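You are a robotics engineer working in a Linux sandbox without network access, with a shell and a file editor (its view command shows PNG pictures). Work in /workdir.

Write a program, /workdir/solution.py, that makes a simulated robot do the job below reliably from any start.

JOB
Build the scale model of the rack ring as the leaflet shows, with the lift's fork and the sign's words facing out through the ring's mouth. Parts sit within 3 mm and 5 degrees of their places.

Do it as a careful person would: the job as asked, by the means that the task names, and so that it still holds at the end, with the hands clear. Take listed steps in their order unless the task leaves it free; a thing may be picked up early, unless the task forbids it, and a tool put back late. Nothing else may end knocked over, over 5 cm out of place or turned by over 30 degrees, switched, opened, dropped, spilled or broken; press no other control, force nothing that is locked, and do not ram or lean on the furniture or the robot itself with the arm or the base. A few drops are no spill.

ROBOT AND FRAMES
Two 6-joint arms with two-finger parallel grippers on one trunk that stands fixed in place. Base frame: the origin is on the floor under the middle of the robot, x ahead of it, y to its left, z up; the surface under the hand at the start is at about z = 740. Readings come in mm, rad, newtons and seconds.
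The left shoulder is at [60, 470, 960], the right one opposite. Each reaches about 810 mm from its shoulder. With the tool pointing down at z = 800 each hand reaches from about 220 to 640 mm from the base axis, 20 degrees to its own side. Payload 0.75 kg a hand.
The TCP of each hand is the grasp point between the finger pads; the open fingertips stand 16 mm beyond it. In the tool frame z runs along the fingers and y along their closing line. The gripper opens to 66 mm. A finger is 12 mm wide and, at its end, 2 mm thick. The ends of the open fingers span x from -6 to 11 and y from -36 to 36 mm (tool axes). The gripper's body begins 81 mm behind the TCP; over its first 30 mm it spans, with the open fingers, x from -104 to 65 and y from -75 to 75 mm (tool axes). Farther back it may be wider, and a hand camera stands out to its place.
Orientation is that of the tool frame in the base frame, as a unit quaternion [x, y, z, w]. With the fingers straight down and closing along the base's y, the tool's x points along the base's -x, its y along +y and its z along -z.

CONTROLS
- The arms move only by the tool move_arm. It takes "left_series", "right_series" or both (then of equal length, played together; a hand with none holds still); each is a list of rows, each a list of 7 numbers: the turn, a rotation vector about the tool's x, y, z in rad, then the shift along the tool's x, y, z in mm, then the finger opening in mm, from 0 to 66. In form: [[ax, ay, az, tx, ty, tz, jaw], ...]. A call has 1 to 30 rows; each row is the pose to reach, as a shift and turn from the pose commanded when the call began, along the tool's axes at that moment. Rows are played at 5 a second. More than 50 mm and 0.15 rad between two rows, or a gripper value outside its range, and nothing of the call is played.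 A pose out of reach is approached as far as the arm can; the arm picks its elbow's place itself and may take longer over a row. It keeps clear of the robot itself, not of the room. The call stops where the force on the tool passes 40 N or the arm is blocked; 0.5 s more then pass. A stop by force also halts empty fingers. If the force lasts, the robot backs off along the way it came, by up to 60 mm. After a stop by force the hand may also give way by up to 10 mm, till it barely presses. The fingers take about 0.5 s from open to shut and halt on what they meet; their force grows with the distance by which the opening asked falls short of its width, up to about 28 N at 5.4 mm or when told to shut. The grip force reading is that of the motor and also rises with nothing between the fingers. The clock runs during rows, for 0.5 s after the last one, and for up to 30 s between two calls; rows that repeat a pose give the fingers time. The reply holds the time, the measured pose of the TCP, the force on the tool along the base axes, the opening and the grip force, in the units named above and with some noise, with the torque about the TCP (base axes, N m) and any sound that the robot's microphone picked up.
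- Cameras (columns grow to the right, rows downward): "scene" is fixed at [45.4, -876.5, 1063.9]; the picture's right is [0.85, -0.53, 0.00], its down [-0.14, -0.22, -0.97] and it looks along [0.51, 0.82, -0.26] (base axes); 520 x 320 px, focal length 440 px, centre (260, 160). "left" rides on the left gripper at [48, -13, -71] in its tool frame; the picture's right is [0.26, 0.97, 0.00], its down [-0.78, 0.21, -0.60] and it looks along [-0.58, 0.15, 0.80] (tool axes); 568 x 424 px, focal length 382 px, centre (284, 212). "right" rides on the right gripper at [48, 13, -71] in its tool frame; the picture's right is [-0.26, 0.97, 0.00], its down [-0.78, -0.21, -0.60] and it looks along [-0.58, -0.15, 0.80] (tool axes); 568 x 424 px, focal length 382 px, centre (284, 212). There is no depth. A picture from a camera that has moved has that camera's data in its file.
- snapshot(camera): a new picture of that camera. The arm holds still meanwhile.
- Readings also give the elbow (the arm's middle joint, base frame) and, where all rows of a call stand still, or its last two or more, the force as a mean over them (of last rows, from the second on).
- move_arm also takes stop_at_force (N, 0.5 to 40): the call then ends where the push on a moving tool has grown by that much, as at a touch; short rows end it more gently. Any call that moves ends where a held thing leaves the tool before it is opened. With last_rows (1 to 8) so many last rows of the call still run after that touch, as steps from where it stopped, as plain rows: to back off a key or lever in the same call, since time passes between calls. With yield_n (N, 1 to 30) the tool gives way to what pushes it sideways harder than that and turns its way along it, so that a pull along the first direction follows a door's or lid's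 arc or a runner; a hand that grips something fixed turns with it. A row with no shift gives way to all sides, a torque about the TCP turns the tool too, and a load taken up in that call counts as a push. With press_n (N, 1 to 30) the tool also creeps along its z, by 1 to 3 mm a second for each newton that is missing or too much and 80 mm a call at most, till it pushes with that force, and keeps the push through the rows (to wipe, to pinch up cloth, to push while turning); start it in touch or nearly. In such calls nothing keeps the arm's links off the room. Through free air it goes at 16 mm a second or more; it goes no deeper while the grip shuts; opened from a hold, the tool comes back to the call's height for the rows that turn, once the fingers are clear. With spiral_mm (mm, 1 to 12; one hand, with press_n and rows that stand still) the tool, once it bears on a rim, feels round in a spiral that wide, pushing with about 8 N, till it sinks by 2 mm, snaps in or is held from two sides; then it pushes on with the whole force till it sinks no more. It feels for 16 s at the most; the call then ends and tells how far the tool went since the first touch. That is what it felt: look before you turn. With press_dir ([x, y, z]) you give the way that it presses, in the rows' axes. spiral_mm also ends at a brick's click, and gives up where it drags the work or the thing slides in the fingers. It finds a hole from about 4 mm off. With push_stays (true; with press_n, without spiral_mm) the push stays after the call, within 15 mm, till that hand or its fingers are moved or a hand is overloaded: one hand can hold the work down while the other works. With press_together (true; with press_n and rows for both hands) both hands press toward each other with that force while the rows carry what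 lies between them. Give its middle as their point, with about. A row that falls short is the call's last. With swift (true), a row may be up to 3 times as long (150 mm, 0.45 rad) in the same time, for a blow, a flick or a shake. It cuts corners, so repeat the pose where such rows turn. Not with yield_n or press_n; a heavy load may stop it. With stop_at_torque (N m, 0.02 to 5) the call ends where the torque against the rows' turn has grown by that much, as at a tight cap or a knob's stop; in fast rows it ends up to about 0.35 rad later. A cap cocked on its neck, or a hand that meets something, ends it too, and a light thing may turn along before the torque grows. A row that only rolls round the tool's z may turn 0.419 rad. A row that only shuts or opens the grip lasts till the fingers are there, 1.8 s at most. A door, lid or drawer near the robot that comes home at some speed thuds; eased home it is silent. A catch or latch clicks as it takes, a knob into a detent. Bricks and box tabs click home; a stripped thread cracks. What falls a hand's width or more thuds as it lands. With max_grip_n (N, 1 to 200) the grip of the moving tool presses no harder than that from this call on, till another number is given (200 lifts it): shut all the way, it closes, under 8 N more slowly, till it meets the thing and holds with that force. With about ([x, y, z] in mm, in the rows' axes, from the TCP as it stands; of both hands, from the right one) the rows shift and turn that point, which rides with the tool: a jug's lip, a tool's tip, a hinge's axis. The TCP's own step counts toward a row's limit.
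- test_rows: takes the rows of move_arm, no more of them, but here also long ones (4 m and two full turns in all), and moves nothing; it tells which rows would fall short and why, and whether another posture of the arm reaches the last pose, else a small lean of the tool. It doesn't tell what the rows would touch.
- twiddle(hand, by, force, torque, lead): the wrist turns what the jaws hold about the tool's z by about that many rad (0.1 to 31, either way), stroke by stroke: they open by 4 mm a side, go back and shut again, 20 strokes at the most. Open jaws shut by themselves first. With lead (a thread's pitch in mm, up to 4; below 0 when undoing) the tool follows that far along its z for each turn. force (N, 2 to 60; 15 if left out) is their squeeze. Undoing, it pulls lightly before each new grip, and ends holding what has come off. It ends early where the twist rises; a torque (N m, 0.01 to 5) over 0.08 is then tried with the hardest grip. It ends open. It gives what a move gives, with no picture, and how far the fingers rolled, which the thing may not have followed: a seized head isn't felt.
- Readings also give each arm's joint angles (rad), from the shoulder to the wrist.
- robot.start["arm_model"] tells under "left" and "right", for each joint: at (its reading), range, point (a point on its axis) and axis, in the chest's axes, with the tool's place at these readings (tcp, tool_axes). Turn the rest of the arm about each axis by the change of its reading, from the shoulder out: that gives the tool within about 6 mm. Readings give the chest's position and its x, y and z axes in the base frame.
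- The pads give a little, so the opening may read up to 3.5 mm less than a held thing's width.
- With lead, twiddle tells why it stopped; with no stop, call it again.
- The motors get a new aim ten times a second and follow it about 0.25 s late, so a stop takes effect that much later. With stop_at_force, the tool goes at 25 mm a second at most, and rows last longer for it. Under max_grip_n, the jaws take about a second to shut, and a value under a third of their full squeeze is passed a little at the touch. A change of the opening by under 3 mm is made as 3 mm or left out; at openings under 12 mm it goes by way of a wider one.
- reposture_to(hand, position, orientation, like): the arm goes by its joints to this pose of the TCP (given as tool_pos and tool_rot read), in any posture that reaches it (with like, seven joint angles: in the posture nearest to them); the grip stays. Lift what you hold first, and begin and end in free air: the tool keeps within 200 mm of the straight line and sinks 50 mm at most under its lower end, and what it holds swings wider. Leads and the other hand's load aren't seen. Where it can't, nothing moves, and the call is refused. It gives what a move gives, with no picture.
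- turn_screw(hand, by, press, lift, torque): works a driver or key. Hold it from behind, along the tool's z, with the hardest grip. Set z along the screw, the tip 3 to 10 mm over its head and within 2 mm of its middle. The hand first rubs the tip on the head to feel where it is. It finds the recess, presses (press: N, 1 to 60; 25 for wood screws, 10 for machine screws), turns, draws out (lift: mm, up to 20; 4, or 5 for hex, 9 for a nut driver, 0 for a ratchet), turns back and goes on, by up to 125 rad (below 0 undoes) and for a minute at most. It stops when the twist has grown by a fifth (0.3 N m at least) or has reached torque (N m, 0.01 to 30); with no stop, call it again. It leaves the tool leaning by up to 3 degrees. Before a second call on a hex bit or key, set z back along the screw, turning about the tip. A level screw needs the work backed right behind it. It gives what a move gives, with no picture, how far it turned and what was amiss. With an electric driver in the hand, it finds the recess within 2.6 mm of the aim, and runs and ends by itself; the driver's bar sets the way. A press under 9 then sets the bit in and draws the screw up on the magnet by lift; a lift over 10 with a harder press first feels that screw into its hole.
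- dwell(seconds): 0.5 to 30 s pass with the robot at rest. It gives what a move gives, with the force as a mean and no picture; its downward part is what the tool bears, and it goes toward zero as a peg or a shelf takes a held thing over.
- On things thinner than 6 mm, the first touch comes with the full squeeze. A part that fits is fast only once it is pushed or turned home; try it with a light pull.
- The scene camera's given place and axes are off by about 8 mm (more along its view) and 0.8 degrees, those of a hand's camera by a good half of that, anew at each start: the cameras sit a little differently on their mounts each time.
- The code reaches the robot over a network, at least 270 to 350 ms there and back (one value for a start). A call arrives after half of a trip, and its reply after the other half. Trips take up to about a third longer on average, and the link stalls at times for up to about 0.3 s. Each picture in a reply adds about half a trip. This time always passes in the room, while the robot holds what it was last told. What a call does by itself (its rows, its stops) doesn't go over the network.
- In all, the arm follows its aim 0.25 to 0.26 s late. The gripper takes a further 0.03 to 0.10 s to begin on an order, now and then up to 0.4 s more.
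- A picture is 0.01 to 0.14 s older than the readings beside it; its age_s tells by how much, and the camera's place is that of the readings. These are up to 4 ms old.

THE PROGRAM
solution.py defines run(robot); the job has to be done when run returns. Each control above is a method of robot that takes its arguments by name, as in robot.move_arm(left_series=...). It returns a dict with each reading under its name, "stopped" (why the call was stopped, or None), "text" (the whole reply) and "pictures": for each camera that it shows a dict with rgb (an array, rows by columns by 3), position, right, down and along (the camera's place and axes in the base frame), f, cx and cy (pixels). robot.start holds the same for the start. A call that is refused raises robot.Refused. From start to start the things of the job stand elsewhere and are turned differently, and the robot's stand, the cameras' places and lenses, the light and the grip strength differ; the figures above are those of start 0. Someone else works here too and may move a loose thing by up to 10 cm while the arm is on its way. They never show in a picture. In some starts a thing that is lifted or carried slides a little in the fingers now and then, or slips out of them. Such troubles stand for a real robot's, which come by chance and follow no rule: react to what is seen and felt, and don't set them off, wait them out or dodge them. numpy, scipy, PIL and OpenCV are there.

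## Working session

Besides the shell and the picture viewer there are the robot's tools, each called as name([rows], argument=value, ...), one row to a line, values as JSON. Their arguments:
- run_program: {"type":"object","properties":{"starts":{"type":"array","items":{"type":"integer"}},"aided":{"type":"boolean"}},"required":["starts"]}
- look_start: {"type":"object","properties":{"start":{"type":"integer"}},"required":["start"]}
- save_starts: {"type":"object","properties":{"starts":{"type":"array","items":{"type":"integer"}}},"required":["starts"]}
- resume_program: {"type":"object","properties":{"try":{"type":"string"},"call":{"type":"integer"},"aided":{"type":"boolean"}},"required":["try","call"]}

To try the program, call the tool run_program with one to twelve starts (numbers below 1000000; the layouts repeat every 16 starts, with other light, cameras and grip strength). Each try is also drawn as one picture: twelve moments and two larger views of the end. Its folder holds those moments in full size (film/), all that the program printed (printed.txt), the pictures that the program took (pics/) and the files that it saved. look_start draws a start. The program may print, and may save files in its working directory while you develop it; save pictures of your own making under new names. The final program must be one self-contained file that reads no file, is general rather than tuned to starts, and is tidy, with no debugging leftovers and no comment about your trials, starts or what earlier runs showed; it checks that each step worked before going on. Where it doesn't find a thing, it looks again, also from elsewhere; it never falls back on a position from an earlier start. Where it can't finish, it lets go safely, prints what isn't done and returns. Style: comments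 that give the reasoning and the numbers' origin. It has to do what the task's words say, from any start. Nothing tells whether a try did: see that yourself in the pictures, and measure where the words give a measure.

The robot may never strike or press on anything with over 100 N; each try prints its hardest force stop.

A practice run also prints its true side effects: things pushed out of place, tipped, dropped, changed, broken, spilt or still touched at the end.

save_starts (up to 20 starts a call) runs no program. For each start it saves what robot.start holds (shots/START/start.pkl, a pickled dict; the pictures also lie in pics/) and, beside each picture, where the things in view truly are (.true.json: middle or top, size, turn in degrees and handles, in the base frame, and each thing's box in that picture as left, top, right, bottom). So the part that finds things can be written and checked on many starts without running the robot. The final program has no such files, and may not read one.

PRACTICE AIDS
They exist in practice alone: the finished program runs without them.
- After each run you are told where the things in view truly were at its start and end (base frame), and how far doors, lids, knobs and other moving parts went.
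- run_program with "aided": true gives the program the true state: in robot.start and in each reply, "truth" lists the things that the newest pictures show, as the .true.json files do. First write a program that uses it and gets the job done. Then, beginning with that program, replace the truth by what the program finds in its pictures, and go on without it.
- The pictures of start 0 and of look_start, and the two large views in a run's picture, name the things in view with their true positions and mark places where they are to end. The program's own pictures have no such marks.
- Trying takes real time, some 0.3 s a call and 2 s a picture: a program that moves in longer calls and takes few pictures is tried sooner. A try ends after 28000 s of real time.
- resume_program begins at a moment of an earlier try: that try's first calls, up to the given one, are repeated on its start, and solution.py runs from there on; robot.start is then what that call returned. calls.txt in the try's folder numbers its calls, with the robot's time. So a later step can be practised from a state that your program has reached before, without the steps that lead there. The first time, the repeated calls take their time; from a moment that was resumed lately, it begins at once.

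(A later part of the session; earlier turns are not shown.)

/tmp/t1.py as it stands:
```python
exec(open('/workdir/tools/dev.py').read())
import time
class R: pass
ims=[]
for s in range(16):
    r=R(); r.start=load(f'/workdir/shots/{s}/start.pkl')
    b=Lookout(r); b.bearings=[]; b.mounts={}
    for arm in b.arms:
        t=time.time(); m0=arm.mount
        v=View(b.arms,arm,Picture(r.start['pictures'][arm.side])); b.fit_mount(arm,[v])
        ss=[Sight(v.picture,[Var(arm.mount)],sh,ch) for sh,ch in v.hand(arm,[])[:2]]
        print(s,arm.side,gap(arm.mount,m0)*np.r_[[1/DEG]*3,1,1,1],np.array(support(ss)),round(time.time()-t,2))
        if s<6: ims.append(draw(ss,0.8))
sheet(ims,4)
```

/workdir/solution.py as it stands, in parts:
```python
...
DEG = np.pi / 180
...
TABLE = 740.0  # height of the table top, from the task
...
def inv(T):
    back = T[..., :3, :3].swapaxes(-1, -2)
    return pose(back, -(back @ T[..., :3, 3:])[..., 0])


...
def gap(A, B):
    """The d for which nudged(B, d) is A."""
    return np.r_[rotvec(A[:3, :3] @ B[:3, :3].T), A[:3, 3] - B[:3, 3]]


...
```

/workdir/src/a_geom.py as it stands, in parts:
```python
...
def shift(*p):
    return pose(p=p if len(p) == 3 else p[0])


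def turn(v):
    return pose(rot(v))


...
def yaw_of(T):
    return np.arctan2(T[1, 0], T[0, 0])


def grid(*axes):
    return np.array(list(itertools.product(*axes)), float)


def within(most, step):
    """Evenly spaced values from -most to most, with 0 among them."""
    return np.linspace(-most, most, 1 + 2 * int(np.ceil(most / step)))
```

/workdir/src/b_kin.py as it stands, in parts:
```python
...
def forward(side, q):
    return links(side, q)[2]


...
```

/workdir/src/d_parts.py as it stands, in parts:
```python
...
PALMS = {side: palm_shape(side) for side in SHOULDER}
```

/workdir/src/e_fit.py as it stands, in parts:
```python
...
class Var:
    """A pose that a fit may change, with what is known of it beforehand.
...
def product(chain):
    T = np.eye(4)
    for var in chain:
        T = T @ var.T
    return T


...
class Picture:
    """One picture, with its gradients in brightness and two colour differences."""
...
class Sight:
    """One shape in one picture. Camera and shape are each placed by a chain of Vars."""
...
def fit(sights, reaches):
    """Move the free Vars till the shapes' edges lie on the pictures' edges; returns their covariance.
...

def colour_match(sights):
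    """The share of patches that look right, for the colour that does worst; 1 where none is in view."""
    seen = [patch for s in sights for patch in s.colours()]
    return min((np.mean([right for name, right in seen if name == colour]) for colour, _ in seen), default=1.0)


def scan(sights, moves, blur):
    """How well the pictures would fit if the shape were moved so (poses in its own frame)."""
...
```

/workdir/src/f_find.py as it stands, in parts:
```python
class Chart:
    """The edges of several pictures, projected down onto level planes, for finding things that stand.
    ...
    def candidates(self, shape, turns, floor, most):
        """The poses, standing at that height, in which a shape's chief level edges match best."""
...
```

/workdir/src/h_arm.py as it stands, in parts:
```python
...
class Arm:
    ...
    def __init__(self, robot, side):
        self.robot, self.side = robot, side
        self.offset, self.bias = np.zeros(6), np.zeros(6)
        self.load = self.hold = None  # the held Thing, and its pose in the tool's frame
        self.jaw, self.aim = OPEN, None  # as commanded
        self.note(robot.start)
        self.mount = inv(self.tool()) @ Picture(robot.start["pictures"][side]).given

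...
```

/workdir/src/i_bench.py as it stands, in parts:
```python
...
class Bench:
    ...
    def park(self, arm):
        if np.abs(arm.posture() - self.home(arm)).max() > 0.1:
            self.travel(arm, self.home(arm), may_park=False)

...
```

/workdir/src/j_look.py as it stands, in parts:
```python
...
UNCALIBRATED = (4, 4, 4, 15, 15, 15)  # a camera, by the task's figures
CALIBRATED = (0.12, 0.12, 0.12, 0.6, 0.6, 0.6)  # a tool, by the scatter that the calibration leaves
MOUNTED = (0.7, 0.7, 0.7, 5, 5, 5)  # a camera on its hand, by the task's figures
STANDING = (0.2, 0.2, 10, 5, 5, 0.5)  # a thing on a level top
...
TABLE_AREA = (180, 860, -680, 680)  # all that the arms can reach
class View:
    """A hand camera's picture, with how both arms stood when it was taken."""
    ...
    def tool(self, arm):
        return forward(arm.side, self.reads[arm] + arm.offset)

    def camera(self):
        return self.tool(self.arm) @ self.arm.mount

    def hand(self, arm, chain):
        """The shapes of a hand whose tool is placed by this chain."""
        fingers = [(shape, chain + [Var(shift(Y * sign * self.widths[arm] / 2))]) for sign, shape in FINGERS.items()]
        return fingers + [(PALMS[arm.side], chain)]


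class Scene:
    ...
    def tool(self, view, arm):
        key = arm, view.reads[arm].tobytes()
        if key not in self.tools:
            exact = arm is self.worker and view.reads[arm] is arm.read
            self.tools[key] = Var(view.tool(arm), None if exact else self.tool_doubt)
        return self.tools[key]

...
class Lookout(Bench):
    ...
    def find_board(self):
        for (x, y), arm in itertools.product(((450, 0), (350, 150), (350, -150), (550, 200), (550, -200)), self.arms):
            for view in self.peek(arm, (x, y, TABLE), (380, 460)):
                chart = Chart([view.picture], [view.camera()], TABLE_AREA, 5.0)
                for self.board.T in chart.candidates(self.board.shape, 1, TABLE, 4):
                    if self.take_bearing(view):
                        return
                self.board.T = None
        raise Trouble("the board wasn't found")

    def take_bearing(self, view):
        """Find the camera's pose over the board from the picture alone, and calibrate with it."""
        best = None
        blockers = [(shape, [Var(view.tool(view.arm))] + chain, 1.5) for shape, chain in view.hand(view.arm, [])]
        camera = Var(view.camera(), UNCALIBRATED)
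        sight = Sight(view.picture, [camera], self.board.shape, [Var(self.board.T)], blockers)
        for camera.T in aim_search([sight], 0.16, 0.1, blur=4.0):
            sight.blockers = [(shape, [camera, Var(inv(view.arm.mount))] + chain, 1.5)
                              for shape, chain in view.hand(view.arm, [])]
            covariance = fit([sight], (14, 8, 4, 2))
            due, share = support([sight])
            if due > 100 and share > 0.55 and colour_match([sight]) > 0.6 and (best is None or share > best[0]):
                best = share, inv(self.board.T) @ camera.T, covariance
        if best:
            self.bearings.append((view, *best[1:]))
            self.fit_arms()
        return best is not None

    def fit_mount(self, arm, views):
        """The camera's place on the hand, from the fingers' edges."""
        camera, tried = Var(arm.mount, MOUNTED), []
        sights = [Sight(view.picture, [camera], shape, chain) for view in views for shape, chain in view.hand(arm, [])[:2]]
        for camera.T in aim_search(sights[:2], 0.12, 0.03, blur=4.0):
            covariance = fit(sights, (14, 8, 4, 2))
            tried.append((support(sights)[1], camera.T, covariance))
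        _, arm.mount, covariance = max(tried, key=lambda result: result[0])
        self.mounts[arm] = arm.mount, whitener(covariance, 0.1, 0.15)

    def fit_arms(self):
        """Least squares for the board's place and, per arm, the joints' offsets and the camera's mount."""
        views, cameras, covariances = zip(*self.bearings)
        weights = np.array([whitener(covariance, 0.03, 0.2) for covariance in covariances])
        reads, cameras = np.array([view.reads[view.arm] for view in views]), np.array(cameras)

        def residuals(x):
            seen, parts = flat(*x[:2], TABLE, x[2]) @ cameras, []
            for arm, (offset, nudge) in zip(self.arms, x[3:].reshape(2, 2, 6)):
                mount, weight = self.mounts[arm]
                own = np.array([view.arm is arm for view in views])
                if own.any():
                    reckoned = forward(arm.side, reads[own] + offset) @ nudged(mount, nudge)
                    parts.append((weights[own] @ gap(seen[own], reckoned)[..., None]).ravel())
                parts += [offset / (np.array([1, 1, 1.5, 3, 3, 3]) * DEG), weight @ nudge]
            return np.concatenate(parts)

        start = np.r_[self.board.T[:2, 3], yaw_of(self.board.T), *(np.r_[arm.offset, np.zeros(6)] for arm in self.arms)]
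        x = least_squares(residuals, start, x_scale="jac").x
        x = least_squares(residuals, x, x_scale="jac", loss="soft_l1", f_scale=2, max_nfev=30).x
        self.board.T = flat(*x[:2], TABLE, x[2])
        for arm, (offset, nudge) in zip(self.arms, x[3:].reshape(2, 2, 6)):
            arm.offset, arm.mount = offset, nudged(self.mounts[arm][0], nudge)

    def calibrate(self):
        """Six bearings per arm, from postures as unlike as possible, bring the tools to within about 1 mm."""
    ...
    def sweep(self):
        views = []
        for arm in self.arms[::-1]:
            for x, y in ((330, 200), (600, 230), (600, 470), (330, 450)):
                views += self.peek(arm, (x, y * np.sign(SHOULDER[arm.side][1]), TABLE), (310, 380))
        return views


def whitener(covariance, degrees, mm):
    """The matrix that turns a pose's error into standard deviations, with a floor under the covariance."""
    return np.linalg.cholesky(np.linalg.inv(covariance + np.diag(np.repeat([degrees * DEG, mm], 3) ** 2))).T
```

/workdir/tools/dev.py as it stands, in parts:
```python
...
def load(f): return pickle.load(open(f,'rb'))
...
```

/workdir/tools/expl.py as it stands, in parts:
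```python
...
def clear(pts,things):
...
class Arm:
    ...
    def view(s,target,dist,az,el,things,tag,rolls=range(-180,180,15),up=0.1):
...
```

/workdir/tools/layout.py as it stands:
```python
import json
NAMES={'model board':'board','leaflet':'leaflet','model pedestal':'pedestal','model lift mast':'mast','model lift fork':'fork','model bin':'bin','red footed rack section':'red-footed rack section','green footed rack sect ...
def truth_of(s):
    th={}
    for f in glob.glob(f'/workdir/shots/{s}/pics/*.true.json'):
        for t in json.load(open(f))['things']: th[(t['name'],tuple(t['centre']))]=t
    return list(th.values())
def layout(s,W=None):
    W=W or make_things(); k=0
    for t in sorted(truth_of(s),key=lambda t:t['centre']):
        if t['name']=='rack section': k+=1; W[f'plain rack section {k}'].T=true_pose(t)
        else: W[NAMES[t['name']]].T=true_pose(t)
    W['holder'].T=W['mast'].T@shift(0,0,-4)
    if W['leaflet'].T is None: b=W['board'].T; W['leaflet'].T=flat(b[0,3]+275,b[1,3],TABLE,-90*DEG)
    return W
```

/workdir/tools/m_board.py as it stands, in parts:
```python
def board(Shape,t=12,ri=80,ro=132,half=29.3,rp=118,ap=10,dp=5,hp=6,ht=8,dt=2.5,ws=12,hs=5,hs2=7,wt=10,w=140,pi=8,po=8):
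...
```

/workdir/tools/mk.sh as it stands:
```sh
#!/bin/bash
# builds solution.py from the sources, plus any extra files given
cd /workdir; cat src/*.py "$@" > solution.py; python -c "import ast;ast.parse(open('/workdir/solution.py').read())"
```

View /workdir/view/a.png

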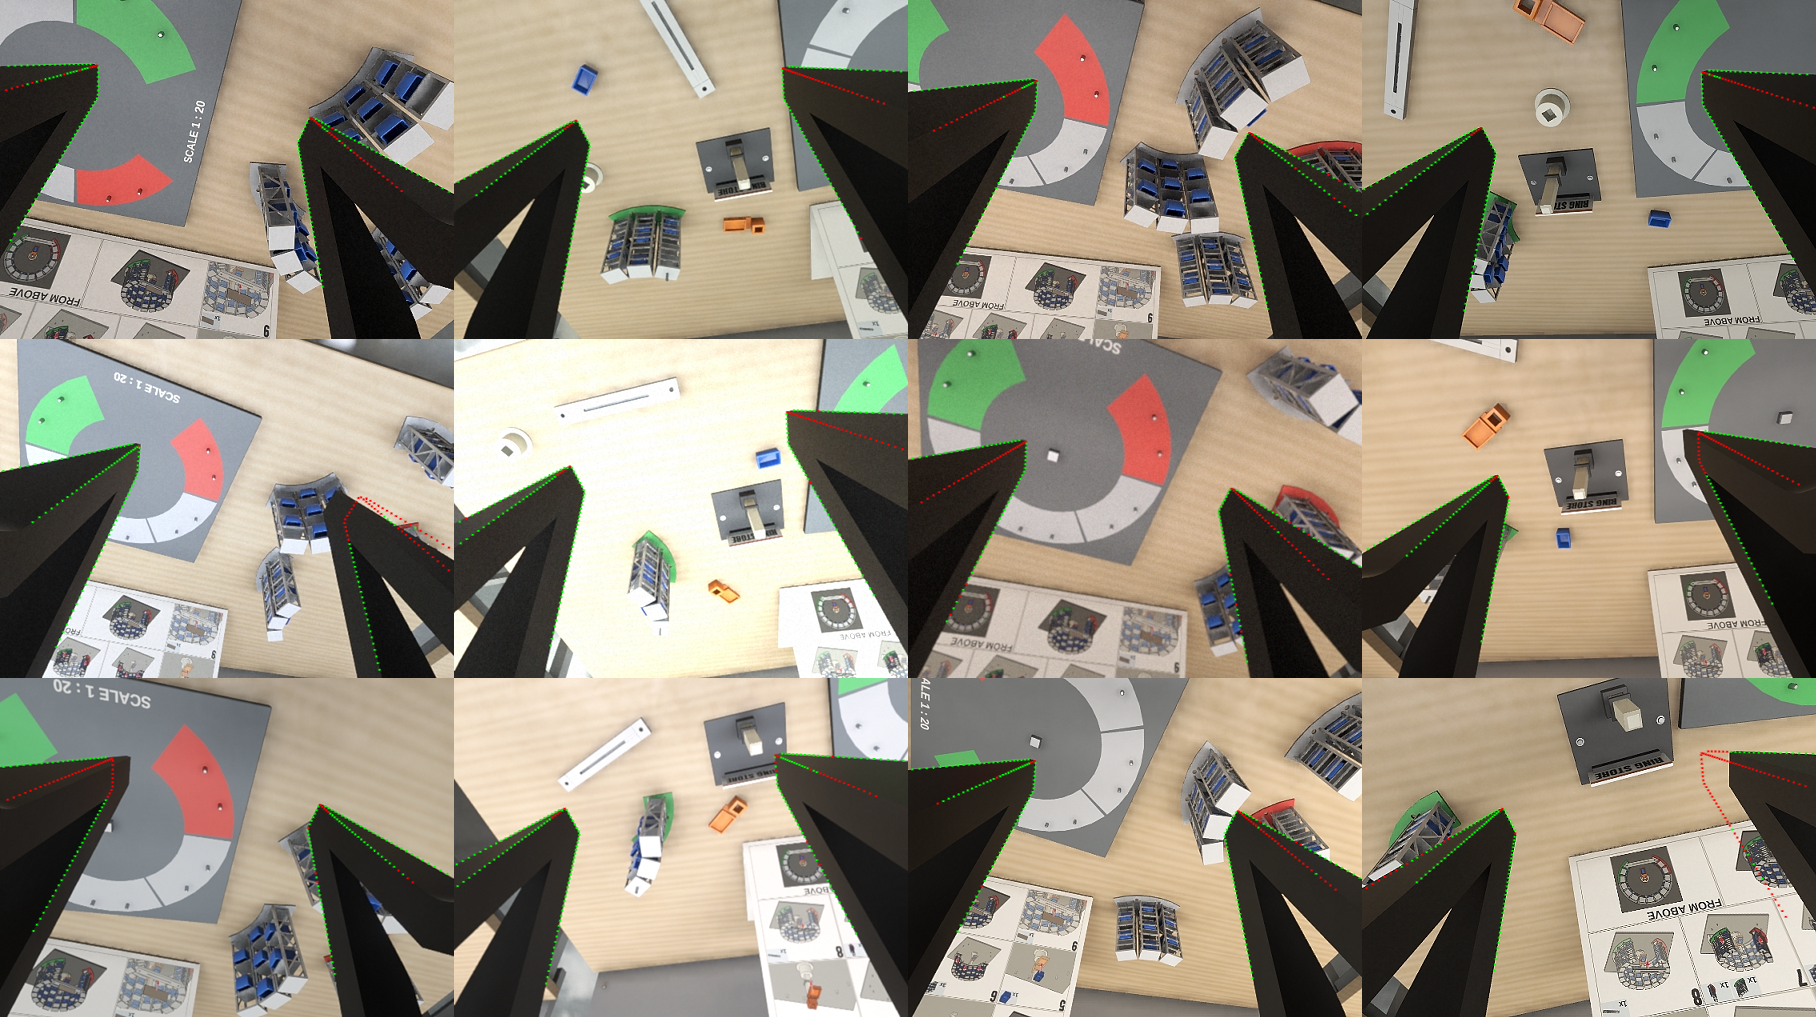

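```bash
cd /workdir && python - <<'E'
p='/workdir/src/j_look.py'; s=open(p).read()
a=s.index('        camera, tried = Var(arm.mount, MOUNTED), []'); b=s.index('    def fit_arms')
s=s[:a]+'''        camera = Var(arm.given_mount, MOUNTED)
        sights = [Sight(view.picture, [camera], shape, chain) for view in views for shape, chain in view.hand(arm, [])[:2]]
        moves = shift(grid(*[within(13, 1)] * 3))
        camera.T = inv(moves[scan(sights[:4], moves, 4.0).argmax()]) @ camera.T
        covariance = fit(sights, (10, 6, 3, 2))
        arm.mount, self.mounts[arm] = camera.T, (camera.T, whitener(covariance, 0.1, 0.15))

'''+s[b:]
open(p,'w').write(s)
p='/workdir/src/h_arm.py'; s=open(p).read()
s=s.replace("self.mount = inv(self.tool())","self.mount = self.given_mount = inv(self.tool())")
open(p,'w').write(s)
E
python /tmp/t1.py
```

```text
0 left [-0.71 -0.31  0.06 -2.67  7.69 -3.72] [151.91   0.77] 1.29
0 right [-0.4  -0.75 -0.15 -1.82 -1.89 -4.02] [155.83   0.79] 1.07
1 left [-0.25 -0.65 -0.05 -1.45 -2.26  0.29] [152.93   0.77] 1.13
1 right [-0.51 -0.05 -0.06 -3.27 -3.4   2.74] [150.     0.81] 1.05
2 left [ 0.33 -0.12  0.39  6.02 -3.27 -2.96] [159.79   0.76] 1.12
2 right [-0.08  0.56 -0.1  -4.31 -1.48  1.03] [151.1    0.77] 1.06
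3 left [-0.33  0.05  0.21  5.76  1.92  0.41] [157.67   0.67] 1.06
3 right [ 0.44 -0.21  0.01  6.12  1.62 -9.7 ] [165.23   0.85] 1.05
4 left [  0.11  -0.27   0.1    3.15  -0.4  -11.5 ] [162.35   0.84] 1.14
4 right [-0.29  0.14  0.16 -2.01  2.1  -0.28] [153.61   0.79] 1.05
5 left [ 0.35  0.13  0.05  1.91  0.8  -4.17] [157.85   0.76] 0.87
5 right [ 0.38  0.14  0.24 -2.51 -8.26  4.67] [139.47   0.83] 0.81
6 left [-0.01  0.55 -0.15  1.01 -2.01 -5.95] [159.36   0.8 ] 0.94
6 right [ 0.18 -0.07 -0.33  0.31  2.59 -1.81] [155.71   0.84] 1.1
7 left [-0.05  0.26 -0.21 -2.76 -6.62 -5.66] [153.89   0.79] 1.2
7 right [ 0.41 -0.24  0.12  0.43  0.86 -2.53] [156.77   0.78] 1.3
8 left [-0.24 -0.86  0.04  6.46 -0.92 -7.84] [162.05   0.85] 1.1
8 right [ -0.42  -0.03   0.39   3.77  -3.75 -13.52] [163.86   0.81] 1.08
9 left [ 0.32 -0.27  0.01 -6.98 -2.39  6.54] [142.05   0.75] 1.17
9 right [-0.48  0.12  0.31 -3.88 -2.72  4.04] [148.17   0.82] 1.1
10 left [ -0.36  -0.09   0.22   0.76  -1.39 -10.29] [159.92   0.78] 1.26
10 right [ 0.18  0.1   0.14  2.3   1.61 -1.77] [157.93   0.85] 1.35
11 left [-0.47 -0.14 -0.2   0.09  2.61  0.28] [152.8    0.71] 1.26
11 right [ 0.36 -0.05 -0.32  4.75 -1.99 -5.74] [161.46   0.77] 1.3
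12 left [ 0.3  -0.04  0.15  6.4   3.46 -1.12] [157.62   0.7 ] 1.08
12 right [-0.29  0.44 -0.36  1.92 -0.38 -1.64] [157.17   0.79] 1.23
13 left [ 0.34  0.44  0.18  6.81 -1.04 -8.61] [163.89   0.72] 1.11
13 right [-0.06 -0.13 -0.34 -2.51  2.6   1.81] [150.83   0.8 ] 1.13
14 left [  0.39   0.11   0.15   6.47  -2.6  -14.73] [163.89   0.75] 1.17
14 right [-0.22  0.23 -0.39 -0.85  4.92 -5.56] [155.68   0.83] 1.26
15 left [ 0.44  0.12  0.12  0.22 -6.38 -2.21] [152.45   0.82] 1.29
15 right [-0.68  0.28 -0.04  5.7   0.59 -4.4 ] [161.54   0.85] 1.25
```

View /workdir/view/a.png

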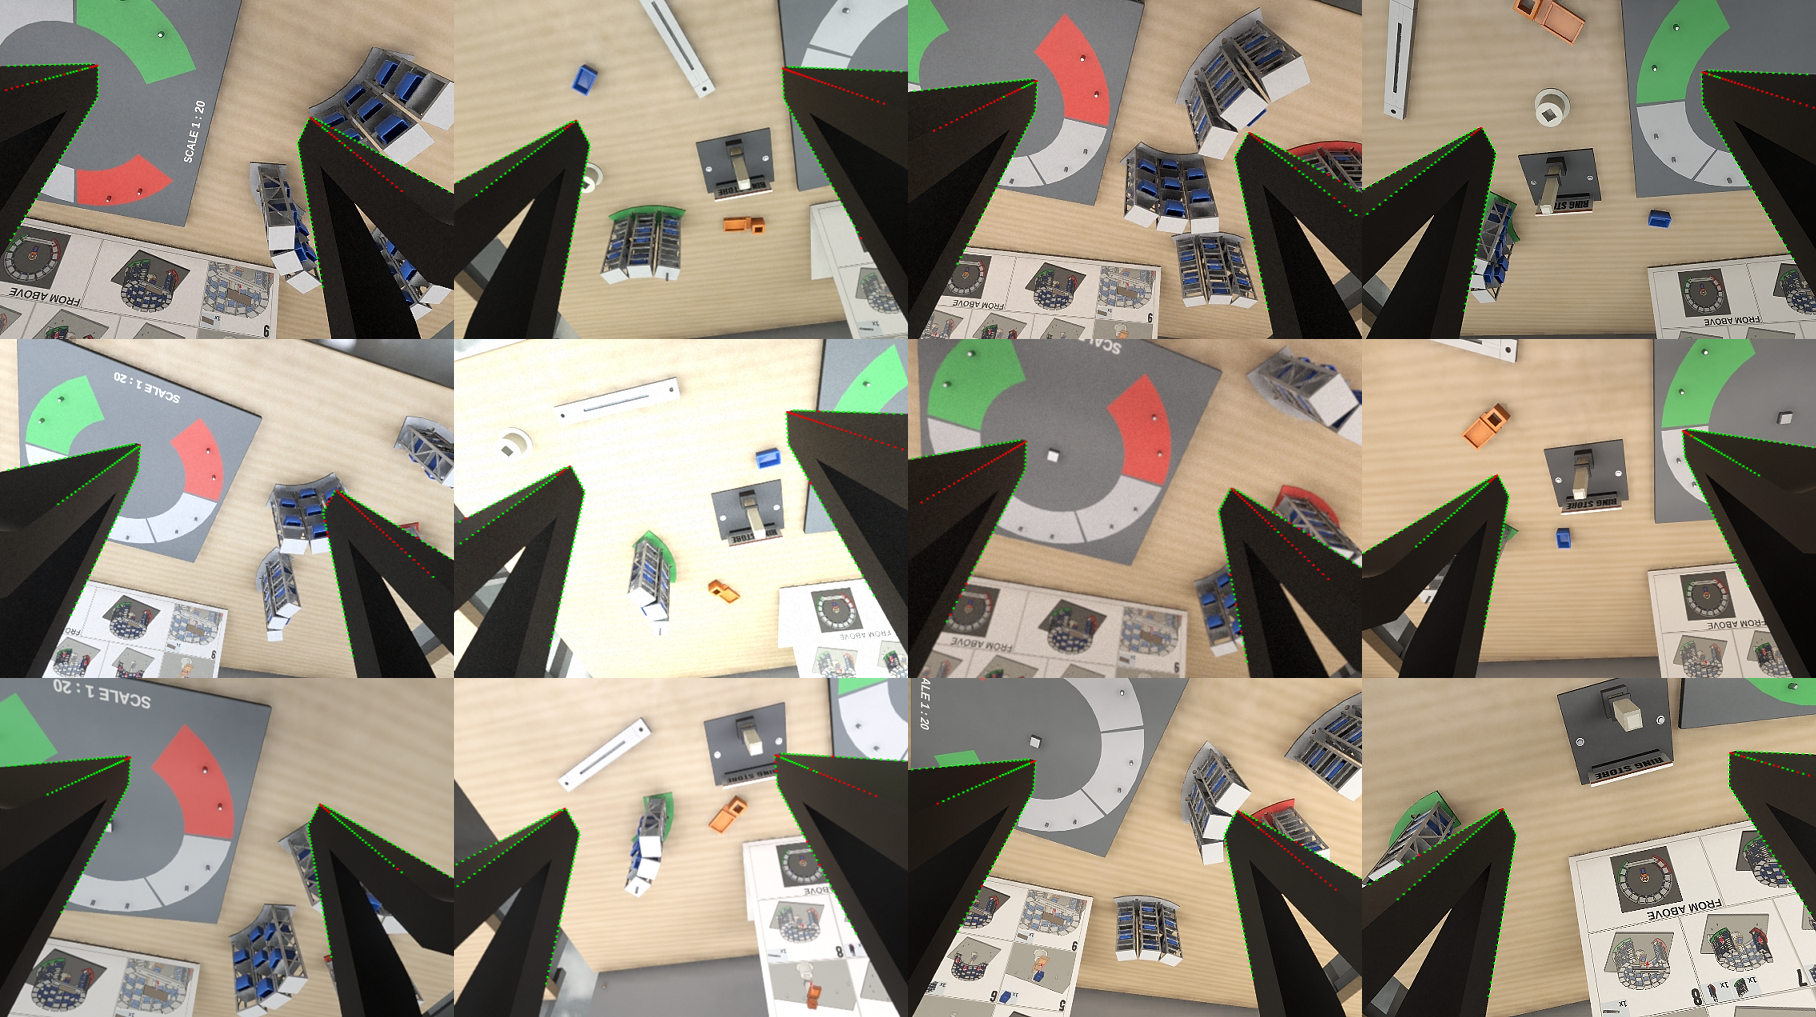

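```bash
cd /workdir && python - <<'E'
p='/workdir/src/j_look.py'; s=open(p).read()
s=s.replace("moves = shift(grid(*[within(13, 1)] * 3))","moves = shift(grid(within(18, 1.2), within(15, 1.2), within(24, 2)))")
s=s.replace("MOUNTED = (0.7, 0.7, 0.7, 5, 5, 5)","MOUNTED = (0.6, 0.6, 0.6, 6, 6, 8)")
open(p,'w').write(s)
E
cat > /tmp/t2.py <<'E'
exec(open('/workdir/tools/dev.py').read()); exec(open('/workdir/tools/layout.py').read())
import time
class R: pass
ims=[]
for s in range(16):
    r=R(); r.start=load(f'/workdir/shots/{s}/start.pkl'); W=layout(s)
    b=Lookout(r); b.bearings=[]; b.mounts={}
    vs=[View(b.arms,arm,Picture(r.start['pictures'][arm.side])) for arm in b.arms]
    for v in vs: b.fit_mount(v.arm,[v])
    for v in vs[:1]:
        t=time.time()
        chart=Chart([v.picture],[v.camera()],TABLE_AREA,5.0); ok=None
        cs=chart.candidates(b.board.shape,1,TABLE,4); t1=time.time()-t
        for k,b.board.T in enumerate(cs):
            if b.take_bearing(v): ok=k; break
        print(s,v.arm.side,ok,gap(cs[0],W['board'].T)[2:5]*[1/DEG,1,1],gap(b.board.T,W['board'].T)[2:5]*[1/DEG,1,1],v.arm.offset/DEG,round(t1,1),round(time.time()-t,1))
E
python /tmp/t2.py
```

```text
0 left None [177.  11.   1.] [-98.63 341.    76.  ] [0. 0. 0. 0. 0. 0.] 2.8 2.9
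1 left None [180. -13.  15.] [157.5 322.   65. ] [0. 0. 0. 0. 0. 0.] 2.6 2.6
2 left None [177.56 -17.     0.  ] [-179.63  -27.    -60.  ] [0. 0. 0. 0. 0. 0.] 2.7 2.7
3 left None [-3.62 11.   -7.  ] [-79.56 386.   163.  ] [0. 0. 0. 0. 0. 0.] 2.7 2.8
4 left None [ -3.19   3.   -19.  ] [165.56 358.   -39.  ] [0. 0. 0. 0. 0. 0.] 2.7 2.7
5 left None [ 0.56  0.   -1.  ] [172.12  20.   274.  ] [0. 0. 0. 0. 0. 0.] 2.8 2.8
6 left None [-178.81    9.     -9.  ] [-142.25  264.    256.  ] [0. 0. 0. 0. 0. 0.] 2.6 2.7
7 left None [ -1.81  -9.   -26.  ] [-91.81 166.   369.  ] [0. 0. 0. 0. 0. 0.] 2.5 2.6
8 left None [ 2. 18. -2.] [162.31 318.    18.  ] [0. 0. 0. 0. 0. 0.] 1.9 2.0
9 left 0 [-0. -3. 17.] [ 1.08 11.68  0.62] [-0.    0.09 -0.06 -0.09 -2.3   0.  ] 2.0 2.3
10 left None [180.   5.  -5.] [ -19.69 -140.    360.  ] [0. 0. 0. 0. 0. 0.] 1.9 2.0
11 left None [ 0.62 11.    4.  ] [-95. 276. 269.] [0. 0. 0. 0. 0. 0.] 2.7 2.7
12 left None [-2.44  9.    1.  ] [-151.5  374.   141. ] [0. 0. 0. 0. 0. 0.] 2.3 2.4
13 left None [179.38  12.    -6.  ] [ 89.38  17.   279.  ] [0. 0. 0. 0. 0. 0.] 2.2 2.3
14 left None [174.56  -2.   -12.  ] [-92.62 -67.   278.  ] [0. 0. 0. 0. 0. 0.] 2.0 2.1
15 left None [  1.81   0.   -12.  ] [-116.31  200.    308.  ] [0. 0. 0. 0. 0. 0.] 2.4 2.4
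```

```bash
cd /workdir && python - <<'E'
p='/workdir/src/j_look.py'; s=open(p).read()
s=s.replace('''        """The shapes of a hand whose tool is placed by this chain."""''','''        """The shapes of a hand that can show in the picture, its tool being placed by this chain."""''')
s=s.replace("return fingers + [(PALMS[arm.side], chain)]","return fingers if arm is self.arm else fingers + [(PALMS[arm.side], chain)]")
s=s.replace("view.hand(arm, [])[:2]]","view.hand(arm, [])]")
s=s.replace('''        blockers = [(shape, [Var(view.tool(view.arm))] + chain, 1.5) for shape, chain in view.hand(view.arm, [])]
        camera = Var(view.camera(), UNCALIBRATED)
        sight = Sight(view.picture, [camera], self.board.shape, [Var(self.board.T)], blockers)
''','''        camera = Var(view.camera(), UNCALIBRATED)
        fingers = [(*part, 1.5) for part in view.hand(view.arm, [camera, Var(inv(view.arm.mount))])]
        sight = Sight(view.picture, [camera], self.board.shape, [Var(self.board.T)], fingers)
''')
s=s.replace('''            sight.blockers = [(shape, [camera, Var(inv(view.arm.mount))] + chain, 1.5)
                              for shape, chain in view.hand(view.arm, [])]
''','')
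s=s.replace('''                for self.board.T in chart.candidates(self.board.shape, 1, TABLE, 4):
                    if self.take_bearing(view):
                        return
''','''                for T, quarter in itertools.product(chart.candidates(self.board.shape, 1, TABLE, 2), (0, 2, 1, 3)):
                    self.board.T = T @ turn(Z * quarter * np.pi / 2)  # its square outline fits four ways
                    if self.take_bearing(view):
                        return
''')
open(p,'w').write(s)
E
cat > /tmp/t2.py <<'E'
exec(open('/workdir/tools/dev.py').read()); exec(open('/workdir/tools/layout.py').read())
import time
class R: pass
ims=[]
_s=support; _c=colour_match; log=[]
def support(ss):
    r=_s(ss); log.append((round(r[0]),round(r[1],2),round(_c(ss),1))); return r
for s in range(16):
    r=R(); r.start=load(f'/workdir/shots/{s}/start.pkl'); W=layout(s)
    b=Lookout(r); b.bearings=[]; b.mounts={}
    vs=[View(b.arms,arm,Picture(r.start['pictures'][arm.side])) for arm in b.arms]
    for v in vs: b.fit_mount(v.arm,[v])
    for v in vs[:1]:
        t=time.time(); log.clear()
        chart=Chart([v.picture],[v.camera()],TABLE_AREA,5.0); ok=None
        cs=chart.candidates(b.board.shape,1,TABLE,2); t1=time.time()-t
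        for k,(T,q) in enumerate(itertools.product(cs,(0,2,1,3))):
            b.board.T=T@turn(Z*q*np.pi/2)
            if b.take_bearing(v): ok=k; break
        print(s,v.arm.side,ok,gap(b.board.T,W['board'].T)[2:5]*[1/DEG,1,1],v.arm.offset/DEG,round(t1,1),round(time.time()-t,1),[tuple(map(float,l)) for l in log[:6]])
E
python /tmp/t2.py
```

```text
0 left 1 [ -2.91 -15.52 -16.01] [-0.   -0.08 -0.08  3.91  0.42 -0.06] 2.6 3.4 [(375.0, 0.7, 0.0), (295.0, 0.21, 1.0), (477.0, 0.18, 0.0), (292.0, 0.88, 1.0), (363.0, 0.3, 0.0), (433.0, 0.17, 0.0)]
1 left 1 [-0.12 12.54  2.19] [ 0.    0.17  0.01 -1.27 -2.95  0.03] 2.5 3.3 [(314.0, 0.75, 0.0), (311.0, 0.18, 0.0), (301.0, 0.09, 0.0), (292.0, 0.87, 1.0), (300.0, 0.21, 0.0), (295.0, 0.1, 0.7)]
2 left 1 [-1.08  4.15 -3.15] [ 0.    0.02 -0.06 -0.89 -1.28  0.02] 2.8 4.1 [(467.0, 0.74, 0.0), (471.0, 0.18, 0.0), (356.0, 0.19, 0.0), (408.0, 0.87, 1.0), (430.0, 0.24, 0.0), (277.0, 0.28, 0.0)]
3 left 0 [ -2.91  -9.53 -11.19] [ 0.   -0.12 -0.11  1.94  1.04 -0.03] 3.3 4.9 [(457.0, 0.86, 1.0), (413.0, 0.19, 0.2), (490.0, 0.13, 0.0)]
4 left 0 [ -2.59 -10.73  -8.66] [ 0.   -0.24 -0.08  0.8   1.97 -0.01] 3.4 4.1 [(367.0, 0.87, 1.0), (403.0, 0.22, 0.5), (440.0, 0.25, 0.2)]
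5 left 0 [ 0.29  1.52 -2.07] [-0.    0.11  0.1  -0.12 -0.4   0.  ] 4.0 4.8 [(310.0, 0.87, 1.0), (394.0, 0.19, 0.0), (406.0, 0.17, 0.0)]
6 left 1 [ 0.83 -4.68 -3.16] [ 0.    0.03  0.14  0.91  1.23 -0.02] 4.4 5.4 [(301.0, 0.82, 0.0), (345.0, 0.17, 0.0), (274.0, 0.1, 0.0), (305.0, 0.87, 1.0), (329.0, 0.18, 0.3), (292.0, 0.09, 0.5)]
7 left 0 [-1.93 -3.7  -0.75] [-0.   -0.04  0.13 -2.25  1.92  0.05] 3.5 4.1 [(382.0, 0.88, 1.0), (433.0, 0.27, 0.0), (266.0, 0.22, 0.0)]
8 left 0 [-0.31 -5.63 -6.22] [ 0.   -0.01  0.04  1.72  0.59 -0.04] 2.8 3.4 [(351.0, 0.88, 1.0), (257.0, 0.34, 0.0), (357.0, 0.22, 0.0)]
9 left 0 [ 1.08 11.68  0.62] [-0.    0.09 -0.06 -0.09 -2.3   0.  ] 3.9 5.5 [(317.0, 0.87, 1.0), (435.0, 0.15, 0.0), (334.0, 0.09, 0.6)]
10 left 1 [-0.23  0.81 -1.34] [-0.    0.26  0.34 -0.03 -0.26  0.  ] 3.4 4.4 [(320.0, 0.73, 0.0), (228.0, 0.23, 0.0), (360.0, 0.16, 0.0), (281.0, 0.87, 1.0), (261.0, 0.23, 0.0), (260.0, 0.13, 0.0)]
11 left 0 [ 0.61  1.37 -0.94] [-0.    0.1   0.14  1.17 -0.09 -0.03] 3.1 3.7 [(313.0, 0.88, 1.0), (368.0, 0.12, 0.0), (242.0, 0.1, 0.0)]
12 left 0 [ -1.72  -7.39 -10.87] [-0.   -0.17 -0.2   2.63 -0.05 -0.04] 3.2 3.9 [(348.0, 0.88, 1.0), (356.0, 0.18, 0.3), (495.0, 0.14, 0.0)]
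13 left 1 [ -1.38 -12.19 -11.73] [ 0.   -0.03  0.05  3.02  1.2  -0.06] 4.1 5.6 [(287.0, 0.7, 0.0), (143.0, 0.07, 1.0), (307.0, 0.08, 0.0), (235.0, 0.86, 1.0), (165.0, 0.06, 0.0), (91.0, 0.09, 0.0)]
14 left 1 [ -4.8  -14.65 -18.81] [ 0.   -0.05 -0.02  1.5   0.36 -0.04] 3.1 4.1 [(357.0, 0.68, 0.0), (347.0, 0.14, 0.0), (442.0, 0.19, 0.0), (285.0, 0.86, 1.0), (156.0, 0.29, 0.0), (357.0, 0.14, 0.0)]
15 left 0 [0.25 1.11 6.3 ] [ 0.    0.    0.04 -2.15  0.48  0.04] 2.6 3.0 [(106.0, 0.88, 1.0), (123.0, 0.19, 0.0), (173.0, 0.15, 1.0)]
```

```bash
cd /workdir && python - <<'E'
p='/workdir/src/e_fit.py'; s=open(p).read()
s=s.replace('''def colour_match(sights):
    """The share of patches that look right, for the colour that does worst; 1 where none is in view."""''','''def colour_match(sights, unseen=1.0):
    """The share of patches that look right, for the colour that does worst; `unseen` where none is in view."""''').replace("for colour, _ in seen), default=1.0)","for colour, _ in seen), default=unseen)")
open(p,'w').write(s)
p='/workdir/src/j_look.py'; s=open(p).read()
s=s.replace("share > 0.55 and colour_match([sight]) > 0.6","share > 0.6 and colour_match([sight], 0) > 0.6")
open(p,'w').write(s)
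E
cat > tools/x_survey.py <<'E'


import pickle, time
def run(robot):
    np.set_printoptions(precision=2,suppress=True,linewidth=200)
    b=Lookout(robot); t0=time.time(); shots=[]
    _snap=robot.snapshot
    def look(arm):
        r=robot.snapshot(camera=arm.side); shot=r['pictures'][arm.side]
        v=View(b.arms,arm,Picture(shot))
        shots.append(dict(side=arm.side,shot=shot,reads={a.side:a.read for a in b.arms},widths={a.side:a.width for a in b.arms}))
        print('look',arm.side,arm.read,'t',round(time.time()-t0),gap(inv(forward(arm.side,arm.read))@v.picture.given,arm.given_mount)[3:])
        return v
    b.look=look
    try:
        b.calibrate()
        for a in b.arms: print(a.side,a.offset/DEG,gap(a.mount,b.mounts[a][0])*np.r_[[1/DEG]*3,1,1,1])
        for v,C,cov in b.bearings: print(v.arm.side,gap(b.board.T@C,v.camera())*np.r_[[1/DEG]*3,1,1,1],np.sqrt(np.diag(cov))*np.r_[[1/DEG]*3,1,1,1])
        print('board',b.board.T[:3,3],yaw_of(b.board.T)/DEG)
        b.sweep()
        for a in b.arms: b.park(a)
    finally:
        pickle.dump(dict(start=dict(robot.start),shots=shots,cal={a.side:(a.offset,a.mount) for a in b.arms},board=b.board.T),open('survey.pkl','wb'))
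        print('time',time.time()-t0)
E
tools/mk.sh tools/x_survey.py
```

```text
(no output)
```

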